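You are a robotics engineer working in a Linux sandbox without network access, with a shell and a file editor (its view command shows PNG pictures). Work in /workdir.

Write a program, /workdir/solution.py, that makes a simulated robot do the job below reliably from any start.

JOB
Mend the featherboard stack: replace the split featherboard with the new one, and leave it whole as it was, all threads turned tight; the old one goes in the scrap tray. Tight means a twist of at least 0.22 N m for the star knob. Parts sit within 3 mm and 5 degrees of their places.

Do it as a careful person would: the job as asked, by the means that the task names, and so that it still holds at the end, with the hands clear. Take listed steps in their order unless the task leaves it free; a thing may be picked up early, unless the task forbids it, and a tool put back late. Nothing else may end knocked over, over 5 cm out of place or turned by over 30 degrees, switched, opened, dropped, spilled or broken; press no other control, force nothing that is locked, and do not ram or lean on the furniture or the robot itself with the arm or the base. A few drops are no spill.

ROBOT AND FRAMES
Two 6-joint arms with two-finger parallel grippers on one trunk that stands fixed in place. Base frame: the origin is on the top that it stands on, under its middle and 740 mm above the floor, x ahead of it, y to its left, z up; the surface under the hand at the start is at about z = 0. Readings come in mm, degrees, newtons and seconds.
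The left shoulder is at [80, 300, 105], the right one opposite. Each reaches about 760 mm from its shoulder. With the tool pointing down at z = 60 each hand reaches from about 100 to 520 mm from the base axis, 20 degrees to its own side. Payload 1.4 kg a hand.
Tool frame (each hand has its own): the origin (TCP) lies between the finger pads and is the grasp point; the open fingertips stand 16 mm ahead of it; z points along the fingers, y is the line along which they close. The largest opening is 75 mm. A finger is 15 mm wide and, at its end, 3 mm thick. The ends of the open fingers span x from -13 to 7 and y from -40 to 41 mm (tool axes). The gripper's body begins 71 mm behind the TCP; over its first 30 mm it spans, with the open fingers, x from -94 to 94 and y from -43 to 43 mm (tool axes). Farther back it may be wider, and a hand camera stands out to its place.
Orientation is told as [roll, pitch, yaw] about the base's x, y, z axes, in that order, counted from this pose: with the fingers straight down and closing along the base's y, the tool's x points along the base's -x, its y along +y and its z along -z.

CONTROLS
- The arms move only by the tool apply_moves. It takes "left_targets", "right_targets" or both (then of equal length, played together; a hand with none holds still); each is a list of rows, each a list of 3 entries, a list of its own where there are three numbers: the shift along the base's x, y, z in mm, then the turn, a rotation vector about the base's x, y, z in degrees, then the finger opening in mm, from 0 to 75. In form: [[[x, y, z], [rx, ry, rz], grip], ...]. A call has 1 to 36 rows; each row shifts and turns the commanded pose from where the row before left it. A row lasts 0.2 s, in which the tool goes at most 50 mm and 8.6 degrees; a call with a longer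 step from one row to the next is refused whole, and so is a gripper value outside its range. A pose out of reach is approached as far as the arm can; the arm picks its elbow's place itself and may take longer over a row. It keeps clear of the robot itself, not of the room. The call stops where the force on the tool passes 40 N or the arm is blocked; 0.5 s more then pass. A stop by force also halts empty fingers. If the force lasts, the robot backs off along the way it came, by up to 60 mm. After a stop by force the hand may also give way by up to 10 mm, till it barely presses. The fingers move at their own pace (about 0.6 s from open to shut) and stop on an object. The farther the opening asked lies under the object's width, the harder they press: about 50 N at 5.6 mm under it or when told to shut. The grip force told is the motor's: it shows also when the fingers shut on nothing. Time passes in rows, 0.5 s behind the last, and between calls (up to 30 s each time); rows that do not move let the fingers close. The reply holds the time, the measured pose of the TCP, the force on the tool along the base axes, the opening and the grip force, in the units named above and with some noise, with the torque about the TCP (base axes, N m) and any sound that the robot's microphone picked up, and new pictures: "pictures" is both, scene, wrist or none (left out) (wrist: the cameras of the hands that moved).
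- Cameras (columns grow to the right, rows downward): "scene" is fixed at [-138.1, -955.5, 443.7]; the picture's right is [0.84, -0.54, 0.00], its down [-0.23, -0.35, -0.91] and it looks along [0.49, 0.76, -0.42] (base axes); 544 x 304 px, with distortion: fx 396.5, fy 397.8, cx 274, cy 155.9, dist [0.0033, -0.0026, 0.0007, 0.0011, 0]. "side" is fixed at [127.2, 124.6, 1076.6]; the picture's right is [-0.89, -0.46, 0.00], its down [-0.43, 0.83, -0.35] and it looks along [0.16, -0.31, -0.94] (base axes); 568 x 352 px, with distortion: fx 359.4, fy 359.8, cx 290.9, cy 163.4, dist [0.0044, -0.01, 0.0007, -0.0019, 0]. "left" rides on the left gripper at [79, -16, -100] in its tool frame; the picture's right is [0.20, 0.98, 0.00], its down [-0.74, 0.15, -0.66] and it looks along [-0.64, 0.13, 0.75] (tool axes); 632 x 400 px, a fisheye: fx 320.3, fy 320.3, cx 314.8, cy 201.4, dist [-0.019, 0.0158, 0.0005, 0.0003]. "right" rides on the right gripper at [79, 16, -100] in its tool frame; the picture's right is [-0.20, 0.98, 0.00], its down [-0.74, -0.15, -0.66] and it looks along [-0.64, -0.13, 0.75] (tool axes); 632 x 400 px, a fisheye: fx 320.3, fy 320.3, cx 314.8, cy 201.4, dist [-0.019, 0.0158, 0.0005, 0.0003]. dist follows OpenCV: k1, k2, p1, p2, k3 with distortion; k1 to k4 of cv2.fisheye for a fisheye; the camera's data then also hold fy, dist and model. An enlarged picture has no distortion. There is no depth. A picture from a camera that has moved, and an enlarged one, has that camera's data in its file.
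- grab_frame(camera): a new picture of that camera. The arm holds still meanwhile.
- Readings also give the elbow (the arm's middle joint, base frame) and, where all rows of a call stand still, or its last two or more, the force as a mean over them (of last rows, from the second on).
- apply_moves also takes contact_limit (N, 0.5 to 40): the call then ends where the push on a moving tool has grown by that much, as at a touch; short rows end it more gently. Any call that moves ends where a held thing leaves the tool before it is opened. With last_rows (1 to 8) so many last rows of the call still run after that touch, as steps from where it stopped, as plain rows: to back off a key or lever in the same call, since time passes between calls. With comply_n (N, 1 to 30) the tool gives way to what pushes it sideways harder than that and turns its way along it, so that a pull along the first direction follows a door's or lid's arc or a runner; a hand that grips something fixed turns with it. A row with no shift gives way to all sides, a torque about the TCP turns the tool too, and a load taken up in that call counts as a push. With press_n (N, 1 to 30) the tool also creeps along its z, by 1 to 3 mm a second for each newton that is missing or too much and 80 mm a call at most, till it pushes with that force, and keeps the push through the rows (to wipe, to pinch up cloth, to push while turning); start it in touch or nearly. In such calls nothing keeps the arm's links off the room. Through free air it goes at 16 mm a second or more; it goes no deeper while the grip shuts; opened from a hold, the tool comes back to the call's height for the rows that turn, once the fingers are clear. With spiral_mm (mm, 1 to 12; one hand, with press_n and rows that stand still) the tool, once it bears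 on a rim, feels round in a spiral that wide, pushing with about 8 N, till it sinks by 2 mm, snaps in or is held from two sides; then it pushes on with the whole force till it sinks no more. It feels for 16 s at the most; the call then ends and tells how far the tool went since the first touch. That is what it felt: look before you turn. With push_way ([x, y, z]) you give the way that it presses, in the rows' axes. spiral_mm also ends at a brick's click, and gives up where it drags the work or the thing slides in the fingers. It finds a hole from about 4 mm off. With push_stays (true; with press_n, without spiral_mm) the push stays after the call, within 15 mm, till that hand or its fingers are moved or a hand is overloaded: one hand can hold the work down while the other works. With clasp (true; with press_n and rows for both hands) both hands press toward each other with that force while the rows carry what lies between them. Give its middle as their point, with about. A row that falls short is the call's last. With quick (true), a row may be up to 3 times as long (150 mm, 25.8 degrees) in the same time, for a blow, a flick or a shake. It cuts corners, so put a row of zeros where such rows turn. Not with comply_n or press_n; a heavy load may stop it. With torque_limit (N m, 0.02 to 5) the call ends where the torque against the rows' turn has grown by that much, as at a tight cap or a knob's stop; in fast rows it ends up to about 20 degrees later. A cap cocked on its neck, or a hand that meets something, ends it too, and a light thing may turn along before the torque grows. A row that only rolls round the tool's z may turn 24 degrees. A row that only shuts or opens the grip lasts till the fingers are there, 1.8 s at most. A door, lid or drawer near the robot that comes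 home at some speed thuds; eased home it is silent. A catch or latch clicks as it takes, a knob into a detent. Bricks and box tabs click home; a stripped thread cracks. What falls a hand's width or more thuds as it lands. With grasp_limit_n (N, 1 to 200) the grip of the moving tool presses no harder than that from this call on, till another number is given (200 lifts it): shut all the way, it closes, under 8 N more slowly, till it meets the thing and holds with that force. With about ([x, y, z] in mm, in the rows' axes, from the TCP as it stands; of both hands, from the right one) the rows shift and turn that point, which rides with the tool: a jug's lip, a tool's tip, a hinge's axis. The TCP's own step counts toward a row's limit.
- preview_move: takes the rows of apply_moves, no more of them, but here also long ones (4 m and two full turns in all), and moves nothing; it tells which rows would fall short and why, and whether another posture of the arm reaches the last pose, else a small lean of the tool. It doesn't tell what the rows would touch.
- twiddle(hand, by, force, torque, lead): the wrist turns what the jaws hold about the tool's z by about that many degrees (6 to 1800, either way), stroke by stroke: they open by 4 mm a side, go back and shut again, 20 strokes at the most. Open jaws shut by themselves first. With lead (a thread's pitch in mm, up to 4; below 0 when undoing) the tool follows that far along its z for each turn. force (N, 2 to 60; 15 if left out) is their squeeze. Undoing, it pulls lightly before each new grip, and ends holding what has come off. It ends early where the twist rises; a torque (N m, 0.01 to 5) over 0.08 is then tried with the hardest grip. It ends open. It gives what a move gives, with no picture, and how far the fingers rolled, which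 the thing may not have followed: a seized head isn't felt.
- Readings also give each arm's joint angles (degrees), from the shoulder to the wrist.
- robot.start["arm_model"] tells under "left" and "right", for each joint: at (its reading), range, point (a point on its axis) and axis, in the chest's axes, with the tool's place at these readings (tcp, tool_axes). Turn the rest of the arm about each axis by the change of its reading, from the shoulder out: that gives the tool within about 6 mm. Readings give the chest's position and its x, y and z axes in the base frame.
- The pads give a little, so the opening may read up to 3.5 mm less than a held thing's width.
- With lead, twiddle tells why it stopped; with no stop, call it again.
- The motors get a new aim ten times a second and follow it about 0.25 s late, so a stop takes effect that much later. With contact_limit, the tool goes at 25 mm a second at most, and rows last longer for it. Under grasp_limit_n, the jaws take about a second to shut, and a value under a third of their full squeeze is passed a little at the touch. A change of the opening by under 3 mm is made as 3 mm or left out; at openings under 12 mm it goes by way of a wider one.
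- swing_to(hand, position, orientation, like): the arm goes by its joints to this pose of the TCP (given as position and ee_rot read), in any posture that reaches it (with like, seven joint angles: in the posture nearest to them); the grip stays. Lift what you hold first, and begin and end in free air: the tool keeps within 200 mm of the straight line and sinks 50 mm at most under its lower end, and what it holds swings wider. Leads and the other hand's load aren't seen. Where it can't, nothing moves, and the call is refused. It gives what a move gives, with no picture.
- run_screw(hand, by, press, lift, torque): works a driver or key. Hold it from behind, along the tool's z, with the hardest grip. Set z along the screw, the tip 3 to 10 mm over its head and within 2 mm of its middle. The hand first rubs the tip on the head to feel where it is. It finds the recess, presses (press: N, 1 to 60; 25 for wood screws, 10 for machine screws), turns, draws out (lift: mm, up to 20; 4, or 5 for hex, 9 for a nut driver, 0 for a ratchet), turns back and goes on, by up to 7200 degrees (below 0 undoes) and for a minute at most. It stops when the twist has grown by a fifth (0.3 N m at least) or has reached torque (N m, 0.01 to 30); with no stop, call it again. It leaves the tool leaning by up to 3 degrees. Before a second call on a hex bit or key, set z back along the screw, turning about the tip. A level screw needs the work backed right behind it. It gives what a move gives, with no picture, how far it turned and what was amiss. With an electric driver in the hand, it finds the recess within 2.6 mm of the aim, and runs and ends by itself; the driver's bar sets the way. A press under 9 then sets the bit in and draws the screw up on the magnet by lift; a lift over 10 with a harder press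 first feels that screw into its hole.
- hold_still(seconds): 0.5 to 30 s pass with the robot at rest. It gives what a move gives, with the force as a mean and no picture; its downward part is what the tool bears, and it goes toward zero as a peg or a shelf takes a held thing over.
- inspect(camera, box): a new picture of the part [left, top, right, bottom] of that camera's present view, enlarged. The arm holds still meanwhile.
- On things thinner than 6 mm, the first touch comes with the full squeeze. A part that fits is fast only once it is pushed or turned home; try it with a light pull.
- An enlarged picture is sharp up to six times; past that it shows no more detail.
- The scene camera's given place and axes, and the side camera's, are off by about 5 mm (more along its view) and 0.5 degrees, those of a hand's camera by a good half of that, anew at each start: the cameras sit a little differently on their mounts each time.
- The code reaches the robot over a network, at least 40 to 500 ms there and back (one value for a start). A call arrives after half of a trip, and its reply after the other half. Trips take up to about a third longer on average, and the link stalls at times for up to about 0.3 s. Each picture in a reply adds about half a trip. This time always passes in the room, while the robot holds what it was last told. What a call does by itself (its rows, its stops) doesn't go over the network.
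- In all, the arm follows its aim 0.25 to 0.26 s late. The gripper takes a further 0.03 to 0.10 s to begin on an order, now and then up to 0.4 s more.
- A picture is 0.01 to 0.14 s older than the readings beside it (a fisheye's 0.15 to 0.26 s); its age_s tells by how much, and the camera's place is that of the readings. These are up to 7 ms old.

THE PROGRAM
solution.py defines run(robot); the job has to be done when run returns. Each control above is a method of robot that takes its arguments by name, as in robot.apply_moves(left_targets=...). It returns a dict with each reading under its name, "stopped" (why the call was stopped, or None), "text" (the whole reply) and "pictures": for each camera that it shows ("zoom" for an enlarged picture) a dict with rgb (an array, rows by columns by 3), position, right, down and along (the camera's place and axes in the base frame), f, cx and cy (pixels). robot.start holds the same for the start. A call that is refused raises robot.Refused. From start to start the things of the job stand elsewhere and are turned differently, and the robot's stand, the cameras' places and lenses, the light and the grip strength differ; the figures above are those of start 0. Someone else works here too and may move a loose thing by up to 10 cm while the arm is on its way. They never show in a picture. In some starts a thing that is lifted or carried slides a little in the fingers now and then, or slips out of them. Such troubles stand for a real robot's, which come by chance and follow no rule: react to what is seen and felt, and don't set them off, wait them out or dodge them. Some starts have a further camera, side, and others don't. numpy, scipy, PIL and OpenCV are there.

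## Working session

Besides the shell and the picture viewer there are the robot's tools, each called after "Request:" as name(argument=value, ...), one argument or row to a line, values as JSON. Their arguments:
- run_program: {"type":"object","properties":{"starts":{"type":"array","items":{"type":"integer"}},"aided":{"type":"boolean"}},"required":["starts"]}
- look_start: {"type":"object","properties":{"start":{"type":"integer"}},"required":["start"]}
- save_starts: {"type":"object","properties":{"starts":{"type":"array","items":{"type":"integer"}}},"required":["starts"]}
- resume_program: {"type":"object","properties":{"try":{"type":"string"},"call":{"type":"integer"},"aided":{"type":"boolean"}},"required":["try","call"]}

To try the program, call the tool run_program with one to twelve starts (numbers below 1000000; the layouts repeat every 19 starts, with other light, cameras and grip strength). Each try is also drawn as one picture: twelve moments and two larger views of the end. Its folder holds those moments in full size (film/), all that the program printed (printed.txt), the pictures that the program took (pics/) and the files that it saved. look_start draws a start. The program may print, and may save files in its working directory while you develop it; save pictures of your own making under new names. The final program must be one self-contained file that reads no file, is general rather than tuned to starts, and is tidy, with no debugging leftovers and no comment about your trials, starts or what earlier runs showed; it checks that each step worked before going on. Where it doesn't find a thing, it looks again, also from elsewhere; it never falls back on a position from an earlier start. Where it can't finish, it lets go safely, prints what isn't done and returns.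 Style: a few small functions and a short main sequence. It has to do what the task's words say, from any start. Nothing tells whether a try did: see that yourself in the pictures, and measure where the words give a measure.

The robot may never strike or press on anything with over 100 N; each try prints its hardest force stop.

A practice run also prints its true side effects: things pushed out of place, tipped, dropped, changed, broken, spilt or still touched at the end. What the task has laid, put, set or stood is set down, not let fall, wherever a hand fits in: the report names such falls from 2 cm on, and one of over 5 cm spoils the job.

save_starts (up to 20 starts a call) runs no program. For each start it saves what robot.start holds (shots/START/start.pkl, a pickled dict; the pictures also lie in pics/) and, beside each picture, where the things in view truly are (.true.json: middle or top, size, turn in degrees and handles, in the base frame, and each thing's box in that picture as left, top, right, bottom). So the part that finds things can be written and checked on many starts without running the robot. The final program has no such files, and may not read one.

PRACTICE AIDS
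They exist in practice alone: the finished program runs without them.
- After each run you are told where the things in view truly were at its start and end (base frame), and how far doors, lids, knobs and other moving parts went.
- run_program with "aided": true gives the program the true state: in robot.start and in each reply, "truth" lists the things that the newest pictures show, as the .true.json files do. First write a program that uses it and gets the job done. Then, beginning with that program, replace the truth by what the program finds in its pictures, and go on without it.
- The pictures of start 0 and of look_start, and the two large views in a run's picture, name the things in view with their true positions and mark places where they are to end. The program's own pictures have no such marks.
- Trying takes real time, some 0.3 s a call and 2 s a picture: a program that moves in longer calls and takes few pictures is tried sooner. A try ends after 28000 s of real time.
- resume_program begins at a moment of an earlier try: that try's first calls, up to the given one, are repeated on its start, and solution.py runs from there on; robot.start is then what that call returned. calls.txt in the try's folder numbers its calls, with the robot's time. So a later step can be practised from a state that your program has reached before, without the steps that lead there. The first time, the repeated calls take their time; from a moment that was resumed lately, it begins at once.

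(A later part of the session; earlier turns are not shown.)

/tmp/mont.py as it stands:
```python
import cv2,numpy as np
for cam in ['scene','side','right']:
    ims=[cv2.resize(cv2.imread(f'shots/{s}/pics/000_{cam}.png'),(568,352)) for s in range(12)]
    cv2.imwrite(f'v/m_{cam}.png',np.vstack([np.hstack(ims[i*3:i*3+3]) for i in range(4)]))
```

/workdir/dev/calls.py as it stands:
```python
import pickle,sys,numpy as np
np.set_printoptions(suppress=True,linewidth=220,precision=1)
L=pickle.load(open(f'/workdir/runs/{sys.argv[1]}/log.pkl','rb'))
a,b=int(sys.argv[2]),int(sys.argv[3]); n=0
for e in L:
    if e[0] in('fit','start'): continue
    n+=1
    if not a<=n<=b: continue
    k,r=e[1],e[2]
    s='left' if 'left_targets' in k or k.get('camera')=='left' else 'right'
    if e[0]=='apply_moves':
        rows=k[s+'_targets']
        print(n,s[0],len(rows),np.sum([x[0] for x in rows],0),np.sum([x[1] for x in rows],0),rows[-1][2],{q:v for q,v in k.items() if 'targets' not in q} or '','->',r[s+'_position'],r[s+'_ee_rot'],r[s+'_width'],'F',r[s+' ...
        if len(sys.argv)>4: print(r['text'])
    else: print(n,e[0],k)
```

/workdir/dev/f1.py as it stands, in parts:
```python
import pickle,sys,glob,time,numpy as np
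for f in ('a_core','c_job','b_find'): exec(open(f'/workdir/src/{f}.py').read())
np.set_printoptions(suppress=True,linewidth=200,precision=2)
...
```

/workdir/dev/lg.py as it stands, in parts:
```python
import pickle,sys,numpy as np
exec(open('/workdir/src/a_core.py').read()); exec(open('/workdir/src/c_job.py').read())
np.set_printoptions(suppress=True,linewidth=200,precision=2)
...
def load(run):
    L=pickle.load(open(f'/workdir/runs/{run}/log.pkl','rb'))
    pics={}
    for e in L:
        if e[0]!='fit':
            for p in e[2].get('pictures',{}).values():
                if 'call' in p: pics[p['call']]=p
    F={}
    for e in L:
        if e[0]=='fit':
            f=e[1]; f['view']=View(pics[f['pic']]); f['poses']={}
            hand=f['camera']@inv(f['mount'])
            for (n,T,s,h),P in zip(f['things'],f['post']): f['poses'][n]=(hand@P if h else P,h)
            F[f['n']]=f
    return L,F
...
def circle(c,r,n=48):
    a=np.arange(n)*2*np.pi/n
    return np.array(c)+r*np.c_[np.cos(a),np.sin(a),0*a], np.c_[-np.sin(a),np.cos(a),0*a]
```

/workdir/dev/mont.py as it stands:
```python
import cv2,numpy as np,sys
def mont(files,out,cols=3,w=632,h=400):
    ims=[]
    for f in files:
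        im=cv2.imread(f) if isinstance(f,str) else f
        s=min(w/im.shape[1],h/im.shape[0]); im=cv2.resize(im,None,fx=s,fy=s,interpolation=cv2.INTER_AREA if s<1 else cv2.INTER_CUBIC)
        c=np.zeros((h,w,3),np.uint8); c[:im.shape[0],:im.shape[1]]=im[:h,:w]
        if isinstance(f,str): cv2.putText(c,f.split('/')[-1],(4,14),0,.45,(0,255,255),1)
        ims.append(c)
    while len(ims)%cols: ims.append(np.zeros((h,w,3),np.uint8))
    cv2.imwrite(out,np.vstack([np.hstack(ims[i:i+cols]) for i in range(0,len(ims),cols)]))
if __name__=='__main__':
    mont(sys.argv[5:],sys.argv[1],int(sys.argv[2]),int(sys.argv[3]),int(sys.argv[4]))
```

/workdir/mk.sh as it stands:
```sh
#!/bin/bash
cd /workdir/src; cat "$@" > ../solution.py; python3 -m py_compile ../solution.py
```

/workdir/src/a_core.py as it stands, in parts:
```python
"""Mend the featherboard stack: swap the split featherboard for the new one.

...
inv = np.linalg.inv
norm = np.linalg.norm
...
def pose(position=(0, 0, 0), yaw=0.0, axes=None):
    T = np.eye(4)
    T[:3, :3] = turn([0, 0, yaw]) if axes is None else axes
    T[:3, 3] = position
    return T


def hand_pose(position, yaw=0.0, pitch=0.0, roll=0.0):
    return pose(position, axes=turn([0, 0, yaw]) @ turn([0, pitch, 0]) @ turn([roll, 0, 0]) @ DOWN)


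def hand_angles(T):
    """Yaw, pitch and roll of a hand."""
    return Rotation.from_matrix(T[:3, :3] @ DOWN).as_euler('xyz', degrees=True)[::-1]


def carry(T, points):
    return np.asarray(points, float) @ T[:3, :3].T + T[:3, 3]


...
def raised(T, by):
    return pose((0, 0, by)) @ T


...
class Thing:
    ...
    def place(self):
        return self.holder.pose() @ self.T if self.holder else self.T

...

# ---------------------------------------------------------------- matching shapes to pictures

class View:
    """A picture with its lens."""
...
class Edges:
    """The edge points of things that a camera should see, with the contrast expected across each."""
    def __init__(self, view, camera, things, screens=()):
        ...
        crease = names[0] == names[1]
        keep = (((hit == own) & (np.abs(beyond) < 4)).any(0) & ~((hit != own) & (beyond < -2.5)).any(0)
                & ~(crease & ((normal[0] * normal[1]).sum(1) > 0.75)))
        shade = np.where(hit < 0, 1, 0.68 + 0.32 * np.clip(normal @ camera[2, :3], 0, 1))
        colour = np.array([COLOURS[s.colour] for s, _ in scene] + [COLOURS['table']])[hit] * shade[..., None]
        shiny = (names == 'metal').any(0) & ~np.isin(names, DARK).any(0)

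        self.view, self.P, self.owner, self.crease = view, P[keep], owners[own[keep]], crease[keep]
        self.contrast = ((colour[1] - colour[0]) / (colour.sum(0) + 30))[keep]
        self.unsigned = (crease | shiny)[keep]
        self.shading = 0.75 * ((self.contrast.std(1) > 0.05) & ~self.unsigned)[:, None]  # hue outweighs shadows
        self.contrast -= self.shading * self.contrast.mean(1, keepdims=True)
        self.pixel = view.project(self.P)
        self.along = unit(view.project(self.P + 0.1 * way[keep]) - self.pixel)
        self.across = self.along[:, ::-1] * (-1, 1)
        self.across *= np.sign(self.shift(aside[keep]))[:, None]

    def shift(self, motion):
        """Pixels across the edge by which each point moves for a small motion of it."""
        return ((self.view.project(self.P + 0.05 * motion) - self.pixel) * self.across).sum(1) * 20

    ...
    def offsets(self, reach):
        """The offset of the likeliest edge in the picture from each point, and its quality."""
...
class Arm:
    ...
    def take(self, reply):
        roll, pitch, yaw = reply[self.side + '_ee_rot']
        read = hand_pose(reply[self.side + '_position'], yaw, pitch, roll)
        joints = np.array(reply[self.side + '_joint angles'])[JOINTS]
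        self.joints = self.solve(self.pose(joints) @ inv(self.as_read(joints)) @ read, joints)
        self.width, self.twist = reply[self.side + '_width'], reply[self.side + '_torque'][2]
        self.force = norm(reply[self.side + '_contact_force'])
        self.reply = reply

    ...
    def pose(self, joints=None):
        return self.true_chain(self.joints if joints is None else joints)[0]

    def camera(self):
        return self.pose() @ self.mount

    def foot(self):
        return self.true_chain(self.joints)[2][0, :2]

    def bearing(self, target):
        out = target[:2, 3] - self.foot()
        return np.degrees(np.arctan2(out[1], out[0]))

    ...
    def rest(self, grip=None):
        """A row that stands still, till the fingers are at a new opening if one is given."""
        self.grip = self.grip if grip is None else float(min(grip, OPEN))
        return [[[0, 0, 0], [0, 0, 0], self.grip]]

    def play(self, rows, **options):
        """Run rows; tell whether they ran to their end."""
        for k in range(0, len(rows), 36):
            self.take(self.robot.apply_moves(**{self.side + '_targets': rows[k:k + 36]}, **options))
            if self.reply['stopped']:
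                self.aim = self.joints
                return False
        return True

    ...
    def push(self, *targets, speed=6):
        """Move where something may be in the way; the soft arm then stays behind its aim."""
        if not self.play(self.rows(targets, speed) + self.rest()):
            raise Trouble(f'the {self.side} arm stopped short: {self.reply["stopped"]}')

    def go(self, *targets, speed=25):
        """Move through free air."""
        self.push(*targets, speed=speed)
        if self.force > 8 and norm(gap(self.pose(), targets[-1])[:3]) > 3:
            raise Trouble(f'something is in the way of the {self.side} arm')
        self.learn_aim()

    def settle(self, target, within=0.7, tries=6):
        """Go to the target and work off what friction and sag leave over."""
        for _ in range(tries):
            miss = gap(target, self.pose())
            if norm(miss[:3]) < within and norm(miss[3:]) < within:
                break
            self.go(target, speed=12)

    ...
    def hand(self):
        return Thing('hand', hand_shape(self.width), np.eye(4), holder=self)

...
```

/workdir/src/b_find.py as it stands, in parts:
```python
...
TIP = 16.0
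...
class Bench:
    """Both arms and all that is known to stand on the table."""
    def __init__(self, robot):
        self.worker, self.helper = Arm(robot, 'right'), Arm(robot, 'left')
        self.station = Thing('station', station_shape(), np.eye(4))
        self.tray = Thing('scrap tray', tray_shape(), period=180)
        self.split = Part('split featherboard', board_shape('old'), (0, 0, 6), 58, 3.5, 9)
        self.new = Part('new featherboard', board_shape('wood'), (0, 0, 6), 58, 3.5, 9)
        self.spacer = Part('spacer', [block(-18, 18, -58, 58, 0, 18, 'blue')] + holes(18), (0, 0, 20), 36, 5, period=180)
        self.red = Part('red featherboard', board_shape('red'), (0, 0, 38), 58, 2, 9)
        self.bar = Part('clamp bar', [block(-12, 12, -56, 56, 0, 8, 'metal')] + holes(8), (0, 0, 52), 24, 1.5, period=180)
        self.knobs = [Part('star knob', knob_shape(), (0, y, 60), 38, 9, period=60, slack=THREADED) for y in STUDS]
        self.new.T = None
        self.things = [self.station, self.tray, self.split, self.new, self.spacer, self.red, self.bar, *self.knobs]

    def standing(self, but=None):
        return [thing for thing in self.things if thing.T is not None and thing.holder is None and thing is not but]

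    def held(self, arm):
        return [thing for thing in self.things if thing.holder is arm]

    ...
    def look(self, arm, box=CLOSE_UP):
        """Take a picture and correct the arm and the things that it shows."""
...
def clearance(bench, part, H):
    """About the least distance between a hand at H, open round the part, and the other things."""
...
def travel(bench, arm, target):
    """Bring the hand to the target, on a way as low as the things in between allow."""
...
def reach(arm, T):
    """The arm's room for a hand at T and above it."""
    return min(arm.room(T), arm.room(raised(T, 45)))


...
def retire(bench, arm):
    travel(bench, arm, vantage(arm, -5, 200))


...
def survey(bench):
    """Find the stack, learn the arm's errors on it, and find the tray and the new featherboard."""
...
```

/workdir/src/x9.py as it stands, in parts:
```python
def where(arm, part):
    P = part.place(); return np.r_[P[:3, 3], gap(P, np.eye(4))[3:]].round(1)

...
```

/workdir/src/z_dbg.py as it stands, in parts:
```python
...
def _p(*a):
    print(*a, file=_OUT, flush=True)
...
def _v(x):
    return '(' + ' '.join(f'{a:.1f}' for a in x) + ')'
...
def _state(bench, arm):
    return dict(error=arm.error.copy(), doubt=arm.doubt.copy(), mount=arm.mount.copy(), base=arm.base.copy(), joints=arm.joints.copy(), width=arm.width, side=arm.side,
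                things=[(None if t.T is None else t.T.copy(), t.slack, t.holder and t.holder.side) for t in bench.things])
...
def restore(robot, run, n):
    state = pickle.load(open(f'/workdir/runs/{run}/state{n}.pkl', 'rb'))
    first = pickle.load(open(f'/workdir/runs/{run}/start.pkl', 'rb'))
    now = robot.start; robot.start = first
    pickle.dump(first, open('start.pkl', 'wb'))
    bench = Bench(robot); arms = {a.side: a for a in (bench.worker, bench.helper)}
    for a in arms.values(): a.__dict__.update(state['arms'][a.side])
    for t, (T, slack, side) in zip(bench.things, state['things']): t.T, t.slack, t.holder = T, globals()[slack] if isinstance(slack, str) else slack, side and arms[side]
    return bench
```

View /workdir/v/a.png

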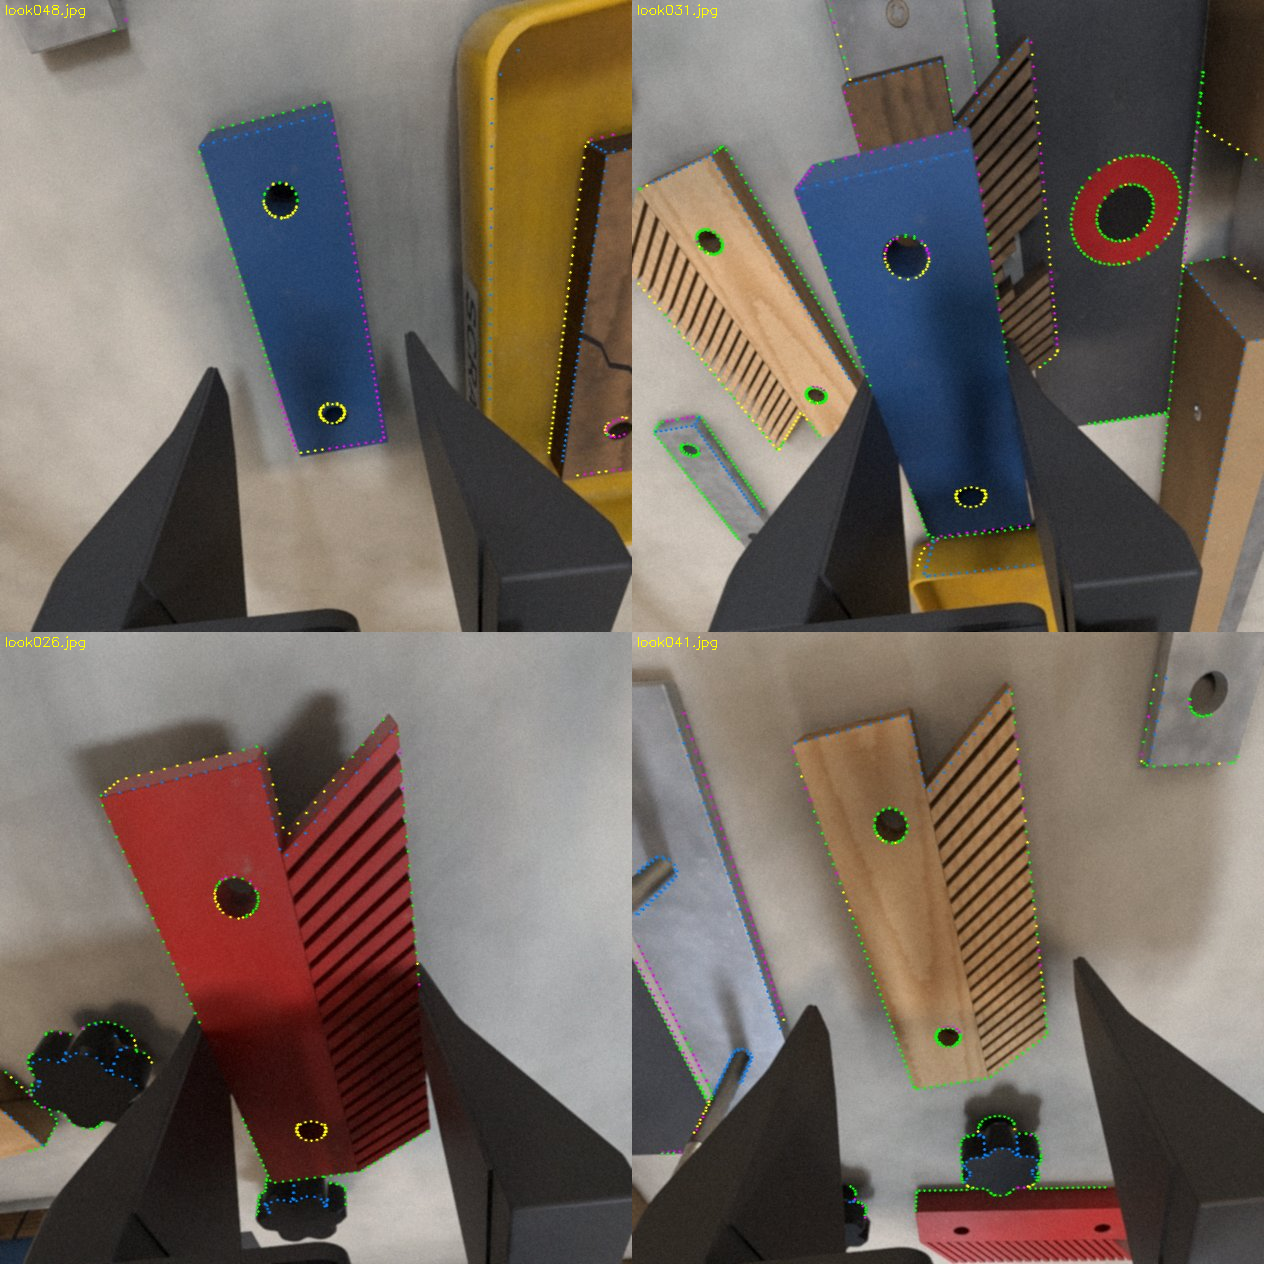

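```bash
cd /workdir && cat > dev/rp.py <<'EOF'
"""offline replay helpers"""
import pickle, sys, numpy as np, cv2, copy
def load(*extra, subs=()):
    src = ''.join(open('/workdir/src/' + f).read() for f in ('a_core.py', 'b_find.py', 'c_job.py') + extra)
    for a, b in subs:
        assert a in src, a
        src = src.replace(a, b)
    import types
    m = types.ModuleType('m'); exec(compile(src, 'm', 'exec'), m.__dict__); return m
class Fake:
    def __init__(s, start): s.start = start
def looks(m, run):
    log = pickle.load(open(f'/workdir/runs/{run}/log.pkl', 'rb'))
    start = pickle.load(open(f'/workdir/runs/{run}/start.pkl', 'rb'))
    pics = {}
    for e in log:
        if len(e) == 3 and e[0] != 'start':
            for p in e[2].get('pictures', {}).values(): pics[p['call']] = p
    bench = m.Bench(Fake(start))
    for e in log:
        if e[0] == 'fit':
            yield bench, e[1], m.View(pics[e[1]['pic']])
def put(m, bench, st):
    arms = {a.side: a for a in (bench.worker, bench.helper)}
    arm = arms[st['side']]
    for k in ('error', 'doubt', 'mount', 'base', 'joints'): setattr(arm, k, st[k].copy())
    arm.width = st['width']
    for t, (T, slack, side) in zip(bench.things, st['things']):
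        t.T, t.slack, t.holder = None if T is None else T.copy(), slack, side and arms[side]
    return arm
def draw(m, arm, view, things, screens):
    e = m.Edges(view, arm.camera(), things, screens)
    im = np.ascontiguousarray(view.image[..., ::-1]).astype(np.uint8)
    if len(e.P):
        r, v = e.offsets(3)
        for i, u in enumerate(e.pixel):
            c = (255, 128, 0) if e.crease[i] else (0, 255, 0) if v[i] > .35 and abs(r[i]) < 1.6 else (255, 0, 255) if v[i] > .35 else (0, 255, 255)
            cv2.circle(im, tuple(np.int32(u * 16)), 11, c, -1, cv2.LINE_AA, 4)
    return im
EOF
cat > dev/r1.py <<'EOF'
import sys; sys.path.insert(0,'dev')
from rp import *
m = load()
# per-edge signed offsets of held / near parts, outward positive in mm
import collections
acc = collections.defaultdict(list)
for run in ('017_start1','017_start15'):
    for bench, L, view in looks(m, run):
        arm = put(m, bench, L['post'])
        things = bench.standing() + bench.held(arm)
        e = m.Edges(view, arm.camera(), things, [arm.hand()])
        if not len(e.P): continue
        off, q = e.offsets(5)
        for k, t in enumerate(things):
            if t.name not in ('spacer','red featherboard','new featherboard','clamp bar','split featherboard'): continue
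            mine = (e.owner == k) & ~e.crease
            if mine.sum() < 100 or view.f < 400: continue
            F = m.inv(arm.camera()) @ t.place()
            P = m.carry(m.inv(F), e.P)
            sx, sy = e.shift(F[:3,0]), e.shift(F[:3,1])
            hole = np.hypot(P[:,0], np.abs(P[:,1])-40) < 6
            for nm, sel, s in (('x-', np.abs(P[:,0]-t.low[0])<.1, sx), ('x+', np.abs(P[:,0]-t.high[0])<.1, sx), ('y-', np.abs(P[:,1]-t.low[1])<.5, sy), ('y+', np.abs(P[:,1]-t.high[1])<.5, sy)):
                g = mine & sel & (q > .35) & (np.abs(s) > 1)
                if g.sum() > 4: acc[t.name, bool(t.holder), nm].append(np.median(off[g]/s[g]))
            acc[t.name, bool(t.holder), 'holeq'].append((q[mine&hole]>.35).mean())
            acc[t.name, bool(t.holder), 'restq'].append((q[mine&~hole]>.35).mean())
for k in sorted(acc): print(k, len(acc[k]), np.round(np.percentile(acc[k],[10,50,90]),2))
EOF
python3 dev/r1.py
```

```text
('clamp bar', False, 'holeq') 12 [0.95 1.   1.  ]
('clamp bar', False, 'restq') 12 [0.87 0.96 1.  ]
('clamp bar', False, 'x+') 12 [-0.08  0.05  0.15]
('clamp bar', False, 'x-') 12 [-0.18 -0.1   0.03]
('clamp bar', False, 'y+') 10 [-0.29 -0.02  0.11]
('clamp bar', False, 'y-') 8 [-0.43 -0.02  0.26]
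('clamp bar', True, 'holeq') 4 [0.97 0.99 1.  ]
('clamp bar', True, 'restq') 4 [0.85 0.94 0.96]
('clamp bar', True, 'x+') 4 [-0.18 -0.01  0.31]
('clamp bar', True, 'x-') 4 [-0.33  0.01  0.04]
('clamp bar', True, 'y+') 3 [0.   0.04 0.1 ]
('clamp bar', True, 'y-') 4 [-0.07  0.02  0.1 ]
('new featherboard', False, 'holeq') 27 [0.93 0.95 0.99]
('new featherboard', False, 'restq') 27 [0.7  0.78 0.93]
('new featherboard', False, 'x+') 26 [-0.12  0.02  0.08]
('new featherboard', False, 'x-') 26 [-0.03  0.03  0.06]
('new featherboard', False, 'y+') 15 [-0.12 -0.02  0.08]
('new featherboard', False, 'y-') 19 [-0.3  -0.11  0.03]
('new featherboard', True, 'holeq') 8 [0.9  0.97 0.99]
('new featherboard', True, 'restq') 8 [0.67 0.91 0.99]
('new featherboard', True, 'x+') 8 [-0.14  0.02  0.08]
('new featherboard', True, 'x-') 8 [-0.02 -0.01  0.2 ]
('new featherboard', True, 'y+') 8 [-0.36 -0.03  0.29]
('new featherboard', True, 'y-') 7 [-0.42 -0.03 -0.02]
('red featherboard', False, 'holeq') 18 [nan nan nan]
('red featherboard', False, 'restq') 18 [0.89 0.96 1.  ]
('red featherboard', False, 'x+') 18 [-0.23 -0.04  0.35]
('red featherboard', False, 'x-') 15 [-0.03  0.02  0.03]
('red featherboard', False, 'y+') 12 [-0.06  0.02  0.14]
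('red featherboard', False, 'y-') 9 [-0.12 -0.    0.03]
('red featherboard', True, 'holeq') 7 [0.37 0.41 0.51]
('red featherboard', True, 'restq') 7 [0.85 0.98 0.99]
('red featherboard', True, 'x+') 7 [-0.09 -0.01  0.08]
('red featherboard', True, 'x-') 7 [-0.01  0.01  0.03]
('red featherboard', True, 'y+') 6 [0.14 0.35 0.65]
('red featherboard', True, 'y-') 7 [-0.08 -0.03  0.  ]
('spacer', False, 'holeq') 15 [0.   0.09 0.19]
('spacer', False, 'restq') 15 [0.97 1.   1.  ]
('spacer', False, 'x+') 15 [-0.17 -0.01  0.05]
('spacer', False, 'x-') 14 [-0.07  0.    0.16]
('spacer', False, 'y+') 15 [-0.09 -0.02  0.1 ]
('spacer', False, 'y-') 13 [-0.94 -0.01  0.13]
('spacer', True, 'holeq') 7 [0.25 0.29 0.36]
('spacer', True, 'restq') 7 [0.96 0.99 1.  ]
('spacer', True, 'x+') 7 [-0.15 -0.    0.06]
('spacer', True, 'x-') 7 [-0.18 -0.04  0.02]
('spacer', True, 'y+') 7 [0.13 0.26 0.37]
('spacer', True, 'y-') 7 [-0.46 -0.03  0.07]
('split featherboard', False, 'holeq') 9 [nan nan nan]
('split featherboard', False, 'restq') 9 [0.82 0.89 0.93]
('split featherboard', False, 'x+') 9 [-0.18 -0.03  0.08]
('split featherboard', False, 'x-') 9 [-0.04  0.01  0.06]
('split featherboard', False, 'y+') 5 [-0.14 -0.1   0.18]
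('split featherboard', False, 'y-') 7 [-0.29  0.02  0.23]
('split featherboard', True, 'holeq') 4 [0.75 0.77 0.83]
('split featherboard', True, 'restq') 4 [0.81 0.85 0.93]
('split featherboard', True, 'x+') 4 [-0.06  0.06  0.24]
('split featherboard', True, 'x-') 4 [-0.11 -0.05  0.  ]
('split featherboard', True, 'y+') 3 [0.   0.02 0.03]
('split featherboard', True, 'y-') 3 [-0.1   0.01  0.02]/workdir/dev/r1.py:25: RuntimeWarning: Mean of empty slice.
  acc[t.name, bool(t.holder), 'holeq'].append((q[mine&hole]>.35).mean())
numpy/_core/_methods.py:144: RuntimeWarning: invalid value encountered in scalar divide
  ret = ret.dtype.type(ret / rcount)
```

```bash
cd /workdir && python3 dev/calls.py 017_start15 386 396 | cut -c1-220; python3 dev/mont.py v/a.png 2 632 420 runs/017_start15/look084.jpg runs/017_start15/look085.jpg; cut -c1-200 runs/017_start15/dbg.txt | grep -A3 set_down | head -60
```

```text
386 r 28 [-113.4 -140.9  -32.1] [   7.3    1.7 -180.5] 42.0  -> [244.2, -338.7, 58.3] [3.2, -0.6, -94.6] 42.2 F [0.6, -1.1, 0.7] Tz 0.05 747.1 
387 inspect {'camera': 'right', 'box': [160, 0, 470, 310]}
388 r 3 [ -0.8  -1.9 -19.4] [-0.1  0.1  0.5] 42.0  -> [243.4, -342.2, 39.6] [3.5, -0.8, -94.4] 42.2 F [0.0, 0.3, 0.2] Tz -0.02 748.9 
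389 r 2 [-0.4  0.6 -0.6] [0.  0.1 0.1] 42.0  -> [242.4, -341.4, 37.4] [2.8, -0.7, -94.4] 42.2 F [-0.5, 0.0, -1.0] Tz -0.04 750.0 
390 inspect {'camera': 'right', 'box': [160, 0, 470, 310]}
391 r 4 [ -0.1   0.  -21.8] [-0.1 -0.2 -0. ] 42.0  -> [244.2, -341.4, 19.0] [3.3, -0.8, -94.3] 42.2 F [-0.6, -0.7, 3.0] Tz 0.01 752.0 
392 r 2 [-0.9  0.1 -1.4] [-0.  0. -0.] 42.0  -> [244.1, -341.8, 19.0] [3.3, -0.8, -94.4] 42.2 F [-0.4, 0.1, 4.5] Tz 0.02 753.2 
393 r 2 [-0.9  0.3 -1.4] [0. 0. 0.] 42.0  -> [243.9, -341.7, 19.1] [3.7, -0.9, -94.3] 42.2 F [0.2, -0.6, 6.9] Tz -0.01 754.3 
394 r 2 [-0.8  0.3 -1.5] [ 0.1  0.2 -0. ] 42.0  -> [243.5, -341.7, 18.8] [3.7, -1.0, -94.4] 42.2 F [0.1, -0.8, 8.2] Tz 0.05 755.5 
395 inspect {'camera': 'right', 'box': [160, 0, 470, 310]}
396 r 2 [-0.9 -0.8 -1.7] [ 0.1  0.2 -0.1] 42.0  -> [243.4, -342.0, 18.6] [3.7, -0.8, -94.4] 42.2 F [0.5, -0.1, 9.7] Tz 0.01 757.0 
> set_down star knob (-110.2 -29.6 26.9 0.1 0.4 -1.0) c113 t269.5
  look 24 c118 r (-110.2 -30.8 56.6 106.2 -0.1 0.4) moved (-0.3 0.2 0.2) [st 0.55/99] [old 0.98/52] [sp 1.00/40] [red 0.97/30] [knob 0.79/85]
CHECKPOINT star knob 118
> unscrew star knob (0.1 40.0 59.5 0.0 0.0 -0.3) c118 t276.2
--
> set_down star knob (-110.5 40.5 26.5 0.0 0.1 -0.8) c188 t435.1
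  look 28 c193 r (-110.6 37.7 58.1 124.0 -0.1 0.4) moved (-0.5 -0.1 -0.1) [st 0.47/53] [old 1.00/26] [knob 0.77/53] [knob 0.79/87]
CHECKPOINT star knob 193
> pick clamp bar (-0.0 -0.3 52.0 0.0 0.0 0.0) c193 t441.9
--
> set_down clamp bar (-111.8 -129.4 23.9 -0.2 0.2 0.4) c206 t462.8
  look 34 c211 r (-111.6 -130.0 51.4 89.7 0.2 0.5) moved (-0.1 -0.2 0.1) [st 0.48/66] [bar 0.95/165] [knob 0.81/73]
CHECKPOINT clamp bar 211
> pick red featherboard (0.6 -0.4 38.0 0.0 0.0 0.0) c211 t469.6
--
> set_down red featherboard (-128.6 150.9 27.1 0.3 -0.1 -0.0) c228 t496.0
  look 40 c233 r (-121.8 149.9 50.5 89.9 0.5 -0.3) moved (-0.1 0.0 -1.3) [red 0.69/204]
CHECKPOINT red featherboard 233
> pick spacer (-0.2 -0.1 20.0 0.0 0.0 -0.0) c233 t502.9
--
> set_down spacer (0.8 158.5 23.3 -0.1 -0.1 -90.0) c247 t525.9
  look 46 c252 r (0.4 160.6 52.2 -0.0 0.2 -0.1) moved (0.5 -0.3 -0.6) [st 0.82/159] [old 0.82/44] [new 0.70/101] [sp 0.62/181]
CHECKPOINT spacer 252
> pick split featherboard (0.5 -0.3 6.0 0.0 0.0 0.1) c252 t532.6
--
> set_down split featherboard (4.9 -289.9 43.3 -0.1 0.3 179.9) c269 t561.0
  look 53 c274 r (-4.3 -289.9 54.6 -89.7 0.0 -0.3) moved (0.3 0.2 -0.6) [tray 0.75/55] [old 0.83/198]
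CHECKPOINT apart 274
> call_helper c274 t567.9
--
> set_down new featherboard (0.3 250.3 24.2 -0.0 0.0 -90.4) c298 t611.2
  look 60 c303 l (-1.0 241.1 50.7 -0.6 -0.1 -0.0) moved (0.8 -0.1 -0.1) [st 1.00/19] [new 0.87/211] [sp 0.29/78]
> find new featherboard (0.8 249.6 0.0 0.0 0.0 -90.4) c304 t622.9
  look 61 c306 r (-91.6 199.2 139.8 58.4 -0.7 0.0) moved (1.8 -0.4 1.7) [st 0.91/614] [sp 0.56/207] [red 0.90/114]
```

View /workdir/v/a.png

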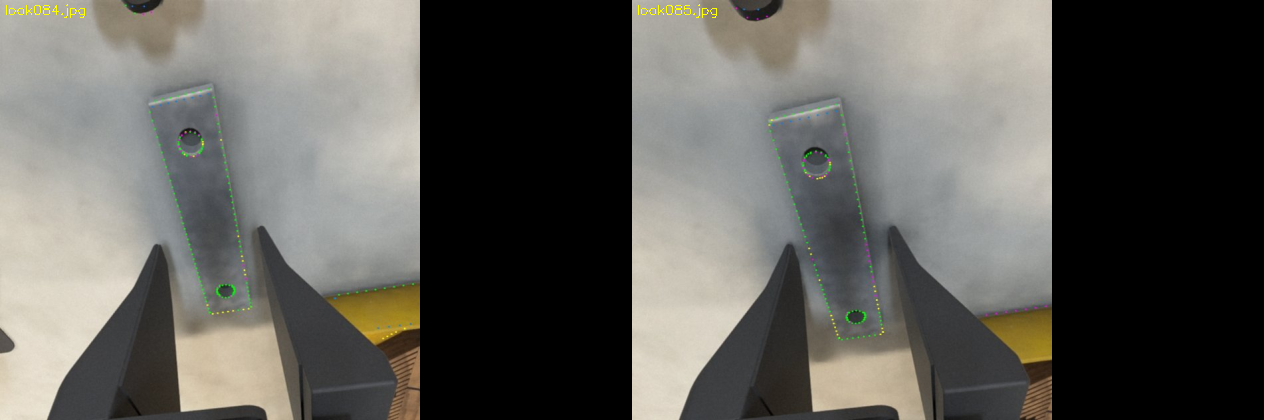

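```bash
cd /workdir && cat > dev/r2.py <<'EOF'
import sys; sys.path.insert(0,'dev')
from rp import *
m = load()
np.set_printoptions(suppress=True, precision=2, linewidth=200)
for run in sys.argv[1:]:
    log = pickle.load(open(f'/workdir/runs/{run}/log.pkl', 'rb'))
    bench = m.Bench(Fake(pickle.load(open(f'/workdir/runs/{run}/start.pkl', 'rb'))))
    n = 0; arm = None
    for e in log:
        if e[0] == 'fit':
            arm = put(m, bench, e[1]['post']); continue
        if e[0] == 'start': continue
        n += 1
        if e[0] != 'apply_moves' or arm is None or arm.side + '_targets' not in e[1]: continue
        arm.take(e[2])
        F = e[2][arm.side + '_contact_force']
        held = bench.held(arm)
        if F[2] > 3.2 and (arm.pose()[2,3] < 45 or held):
            print(run, n, arm.side, 'tcp', arm.pose()[:3,3], 'yaw %.0f' % m.hand_angles(arm.pose())[0], 'F', F, [(t.name, t.place()[2,3].round(1)) for t in held], 'err', arm.error)
EOF
python3 dev/r2.py 017_start1 017_start15
```

```text
017_start1 89 right tcp [-109.37   99.83   25.69] yaw 98 F [0.5, 0.9, 5.3] [('star knob', np.float64(0.7))] err [  0.85  -0.26  -0.44  -1.65   0.15   0.91 -12.06  -6.62   1.9 ]
017_start1 164 right tcp [-19.91 149.96  25.35] yaw 108 F [0.8, 0.3, 4.4] [('star knob', np.float64(0.1))] err [  0.74  -0.11  -0.11  -1.72   0.2    0.55 -11.78  -6.15   1.93]
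017_start1 184 right tcp [-160.43 -120.84   18.57] yaw -90 F [-0.1, 0.3, 9.1] [('clamp bar', np.float64(0.2))] err [  0.73  -0.52   0.28  -2.33   0.14   0.49 -11.85  -5.85   3.73]
017_start1 203 right tcp [-130.94  178.79   21.42] yaw 0 F [0.7, -0.3, 7.9] [('red featherboard', np.float64(4.3))] err [  0.67  -0.54   0.49  -2.32  -0.09   0.42 -11.81  -5.7    3.63]
017_start1 222 right tcp [-119.2  -260.64   22.9 ] yaw -90 F [-0.1, 0.0, 5.8] [('spacer', np.float64(3.0))] err [  0.59  -0.57   0.37  -2.17  -0.06   0.34 -11.71  -5.51   3.11]
017_start1 241 right tcp [  -2.44 -291.96   23.81] yaw -90 F [0.8, -0.1, 4.3] [('split featherboard', np.float64(4.8))] err [  0.69  -0.28   0.53  -2.26  -0.16   0.47 -11.75  -5.82   3.18]
017_start1 263 right tcp [ 9.89  0.97 25.  ] yaw -90 F [0.2, -1.2, 4.4] [('new featherboard', np.float64(6.4))] err [  0.62  -0.24   0.04  -1.91  -0.07   0.3  -11.67  -5.93   3.2 ]
017_start15 115 right tcp [-110.45  -30.08   24.13] yaw 106 F [-1.1, -0.3, 5.1] [('star knob', np.float64(-0.8))] err [-3.51 -0.2   0.32  3.25  0.4  -3.57 15.88 23.88  0.45]
017_start15 190 right tcp [-109.84   39.15   24.69] yaw 124 F [-0.6, 0.1, 6.2] [('star knob', np.float64(-0.1))] err [-3.53 -0.17  0.37  3.18  0.42 -3.71 15.74 23.71  0.85]
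017_start15 208 right tcp [-110.   -130.57   18.75] yaw 90 F [-0.4, 0.0, 6.2] [('clamp bar', np.float64(0.2))] err [-3.36 -0.3   0.55  3.09  0.42 -3.74 15.79 23.75  1.4 ]
017_start15 230 right tcp [-120.71  151.03   20.07] yaw 90 F [0.7, -0.7, 5.6] [('red featherboard', np.float64(2.4))] err [-3.57 -0.2   0.66  2.88  0.38 -3.59 15.7  23.83  2.02]
017_start15 249 right tcp [  0.18 160.57  21.01] yaw 0 F [1.7, 0.4, 3.5] [('spacer', np.float64(1.5))] err [-3.57 -0.16  0.51  2.99  0.4  -3.74 15.59 23.78  1.39]
017_start15 271 right tcp [  -3.25 -291.35   23.73] yaw -90 F [1.5, 0.4, 3.6] [('split featherboard', np.float64(4.5))] err [-3.4   0.01  0.57  2.95  0.36 -3.62 15.47 23.97  1.38]
017_start15 334 right tcp [ 9.18  1.47 27.47] yaw 90 F [0.4, -0.4, 5.1] [('new featherboard', np.float64(8.4))] err [-3.32 -0.02  0.44  3.11  0.41 -3.52 15.85 24.15  1.64]
017_start15 335 right tcp [ 8.95  1.77 24.12] yaw 90 F [-0.1, 0.3, 7.4] [('new featherboard', np.float64(5.1))] err [-3.32 -0.02  0.44  3.11  0.41 -3.52 15.85 24.15  1.64]
017_start15 382 right tcp [ 9.42 -0.62 56.47] yaw 90 F [0.2, 1.5, 4.0] [('red featherboard', np.float64(37.8))] err [-3.33 -0.03  0.41  3.04  0.45 -3.59 15.34 24.01  1.61]
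017_start15 392 right tcp [-108.21 -132.54   20.38] yaw -90 F [-0.4, 0.1, 4.5] [] err [-3.38 -0.06  0.24  3.14  0.44 -3.59 15.15 24.04  2.01]
017_start15 393 right tcp [-108.41 -132.45   20.36] yaw -90 F [0.2, -0.6, 6.9] [] err [-3.38 -0.06  0.24  3.14  0.44 -3.59 15.15 24.04  2.01]
017_start15 394 right tcp [-108.81 -132.43   20.07] yaw -90 F [0.1, -0.8, 8.2] [] err [-3.38 -0.06  0.24  3.14  0.44 -3.59 15.15 24.04  2.01]
017_start15 396 right tcp [-108.76 -132.68   20.21] yaw -90 F [0.5, -0.1, 9.7] [] err [-3.37 -0.07  0.2   3.17  0.43 -3.6  15.15 24.07  2.16]
```

```bash
cd /workdir && cat > dev/r3.py <<'EOF'
import pickle,sys,numpy as np
run=sys.argv[1]
log = pickle.load(open(f'/workdir/runs/{run}/log.pkl', 'rb'))
calls=[e for e in log if e[0] not in('fit','start')]
print(log[0][2]['arm_model']['right']['range'])
for n in map(int,sys.argv[2:]):
    e=calls[n-1]; r=e[2]
    print(n,e[0],r.get('right_position'),r.get('right_ee_rot'),r.get('right_joint angles'),r.get('right_contact_force'),r.get('right_torque'),r.get('right_width'))
EOF
python3 dev/r3.py 017_start15 206 207 208 209 389 391 392 393 394 396; ls runs/017_start15/film | tail -3
```

```text
[[-148.0, 173.0], [-88.0, 118.0], [0.0, 0.0], [2.0, 175.0], [-88.0, 88.0], [2.0, 178.0], [-118.0, 118.0]]
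206 inspect None None None None None None
207 apply_moves [237.8, -332.6, 23.8] [-3.1, -0.7, 85.6] [3.2, -19.3, 0.0, 144.0, 52.2, 89.7, -82.4] [0.6, -0.6, -0.3] [-0.01, -0.03, -0.01] 23.0
208 apply_moves [238.0, -332.0, 18.5] [-3.0, -0.7, 85.6] [3.5, -18.6, 0.0, 144.9, 50.7, 89.7, -82.1] [-0.4, 0.0, 6.2] [0.16, 0.13, 0.0] 23.0
209 apply_moves [238.0, -332.0, 18.8] [-3.0, -0.7, 85.6] [3.5, -18.6, 0.0, 144.8, 50.8, 89.8, -82.0] [1.0, 0.2, 0.5] [0.0, 0.0, -0.02] 40.0
389 apply_moves [242.4, -341.4, 37.4] [2.8, -0.7, -94.4] [-25.8, -16.0, 0.0, 138.5, 54.6, 89.6, 68.5] [-0.5, 0.0, -1.0] [0.02, -0.01, -0.04] 42.2
391 apply_moves [244.2, -341.4, 19.0] [3.3, -0.8, -94.3] [-25.6, -14.3, 0.0, 141.8, 49.1, 89.6, 68.7] [-0.6, -0.7, 3.0] [0.01, 0.09, 0.01] 42.2
392 apply_moves [244.1, -341.8, 19.0] [3.3, -0.8, -94.4] [-25.7, -14.3, 0.0, 141.8, 49.1, 89.5, 68.7] [-0.4, 0.1, 4.5] [-0.08, 0.14, 0.02] 42.2
393 apply_moves [243.9, -341.7, 19.1] [3.7, -0.9, -94.3] [-25.7, -14.8, 0.0, 142.1, 48.9, 89.5, 68.6] [0.2, -0.6, 6.9] [-0.05, 0.19, -0.01] 42.2
394 apply_moves [243.5, -341.7, 18.8] [3.7, -1.0, -94.4] [-25.8, -14.8, 0.0, 142.2, 48.8, 89.5, 68.5] [0.1, -0.8, 8.2] [-0.04, 0.26, 0.05] 42.2
396 apply_moves [243.4, -342.0, 18.6] [3.7, -0.8, -94.4] [-26.0, -14.8, 0.0, 142.2, 48.8, 89.4, 68.4] [0.5, -0.1, 9.7] [-0.09, 0.31, 0.01] 42.2
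09_526s.png
10_695s.png
11_757s.png
```

View /workdir/runs/017_start15/film.png

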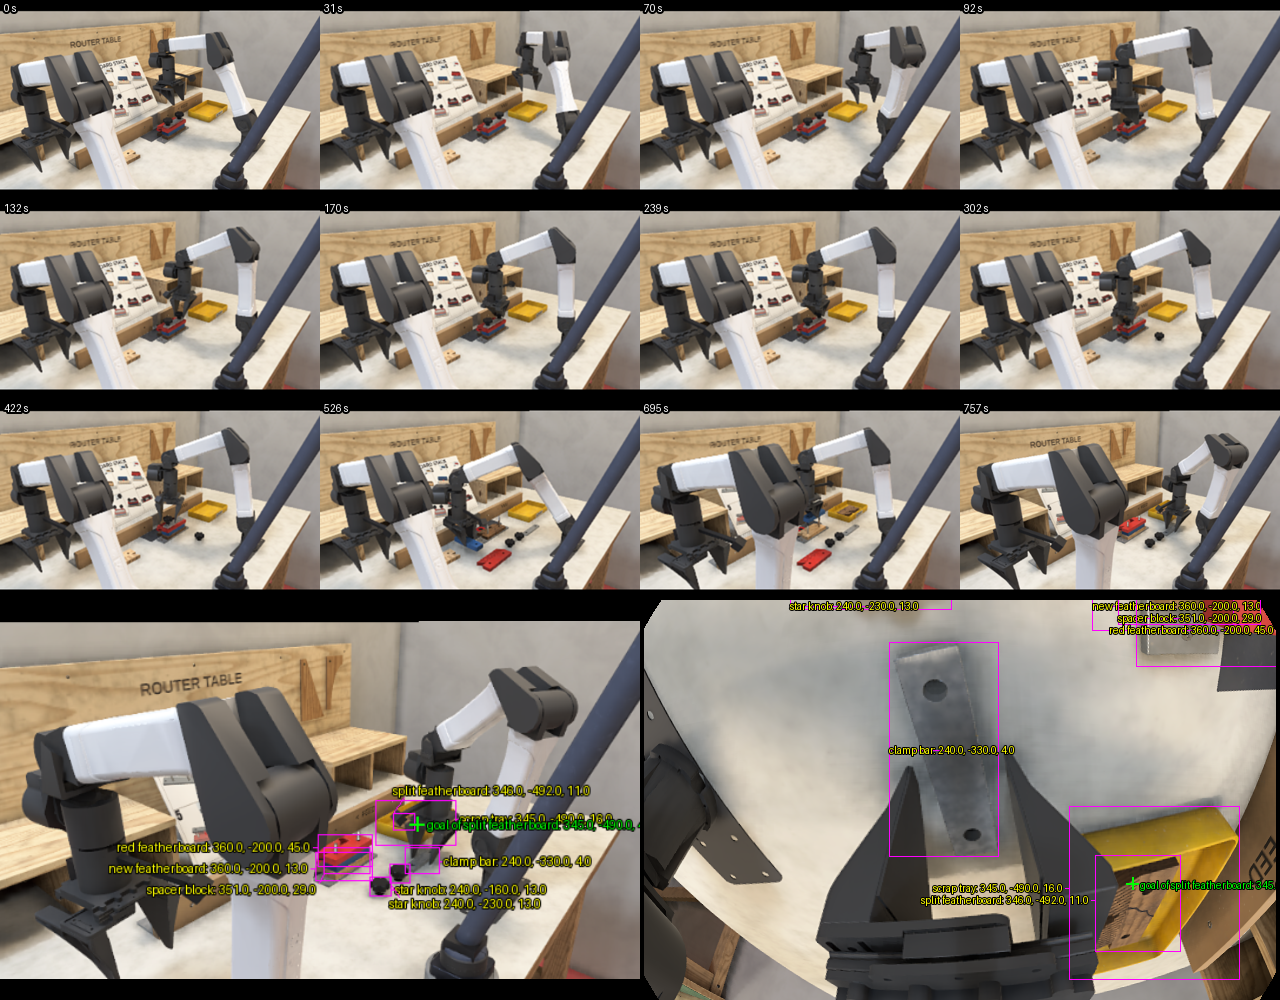

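```bash
cd /workdir && for r in 017_start1 017_start15; do stat -c '%y %n' runs/$r/start.pkl runs/$r/log.pkl runs/$r/film.png runs/$r/look001.jpg runs/$r/look040.jpg; done; du -sh runs; df -h /workdir | tail -1; cat runs/017_start15/printed.txt; ls runs/017_start15 | grep -v look; tail -5 runs/017_start15/calls.txt | cut -c1-300
```

```text
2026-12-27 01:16:50.931797830 +0000 runs/017_start1/start.pkl
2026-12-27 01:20:54.310586940 +0000 runs/017_start1/log.pkl
1970-01-01 00:00:00.000000000 +0000 runs/017_start1/film.png
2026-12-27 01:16:59.722617328 +0000 runs/017_start1/look001.jpg
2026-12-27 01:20:33.705358410 +0000 runs/017_start1/look040.jpg
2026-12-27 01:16:50.931797830 +0000 runs/017_start15/start.pkl
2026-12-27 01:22:51.402591879 +0000 runs/017_start15/log.pkl
1970-01-01 00:00:00.000000000 +0000 runs/017_start15/film.png
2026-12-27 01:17:00.302269243 +0000 runs/017_start15/look001.jpg
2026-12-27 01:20:53.357775027 +0000 runs/017_start15/look040.jpg
1.3G	runs
/dev/vda        252G  3.0G   79G   4% /
TROUBLE something is in the way of the right arm
calls.txt
dbg.txt
film
film.png
log.pkl
pics
printed.txt
solution.py
start.pkl
state118.pkl
state193.pkl
state211.pkl
state233.pkl
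state252.pkl
state274.pkl
state338.pkl
state363.pkl
state385.pkl
state43.pkl
392 753.2 s apply_moves
393 754.3 s apply_moves
394 755.5 s apply_moves
395 755.7 s inspect
396 757.0 s apply_moves
```

```bash
cd /workdir && python3 - <<'EOF'
import re
p='src/a_core.py'; s=open(p).read()
a="""        self.contrast = ((colour[1] - colour[0]) / (colour.sum(0) + 30))[keep]
"""
b="""        contrast = (colour[1] - colour[0]) / (colour.sum(0) + 30)
        self.contrast = np.where((names == 'hole').any(0)[:, None], contrast.mean(1, keepdims=True), contrast)[keep]
"""
assert a in s; open(p,'w').write(s.replace(a,b))
EOF
cat > src/x11.py <<'EOF'


def run(robot):
    bench = Bench(robot)
    survey(bench)
    arm = bench.worker
    arm.rest(42)
    def calib():
        for yaw in (-90, 90):
            travel(bench, arm, hand_pose((0, 0, 120), yaw)); bench.look(arm)
    calib()
    out = []
    for k, (x, y) in enumerate([(-85, 0), (-130, 150), (-120, -130), (-10, 160), (-120, -260), (-160, 0), (20, 260), (60, -150)]):
        for yaw in (-90, 0, 90):
            H = hand_pose((x, y, TIP + 2), yaw)
            if reach(arm, H) < 6 or clearance(bench, type('P', (), dict(width=26))(), H) < 10: continue
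            travel(bench, arm, raised(H, 30)); arm.go(raised(H, 6), speed=8); arm.settle(raised(H, 6), 1, 2)
            arm.push(raised(H, -8), speed=3)
            P = arm.pose()
            _p(f'TOUCH {x} {y} yaw {yaw} r {norm(P[:2, 3] - arm.foot()):.0f} b {arm.bearing(P):.0f} dz {P[2, 3] - TIP:.1f} F {arm.force:.1f}', _v(hand_angles(P)[1:]))
            out.append((arm.joints.copy(), _state(bench, arm)))
            arm.go(raised(H, 30))
        if k % 3 == 2: calib()
    pickle.dump(out, open('touch.pkl', 'wb'))
    retire(bench, arm)
EOF
./mk.sh a_core.py b_find.py c_job.py x11.py z_dbg.py
```

```text
(no output)
```

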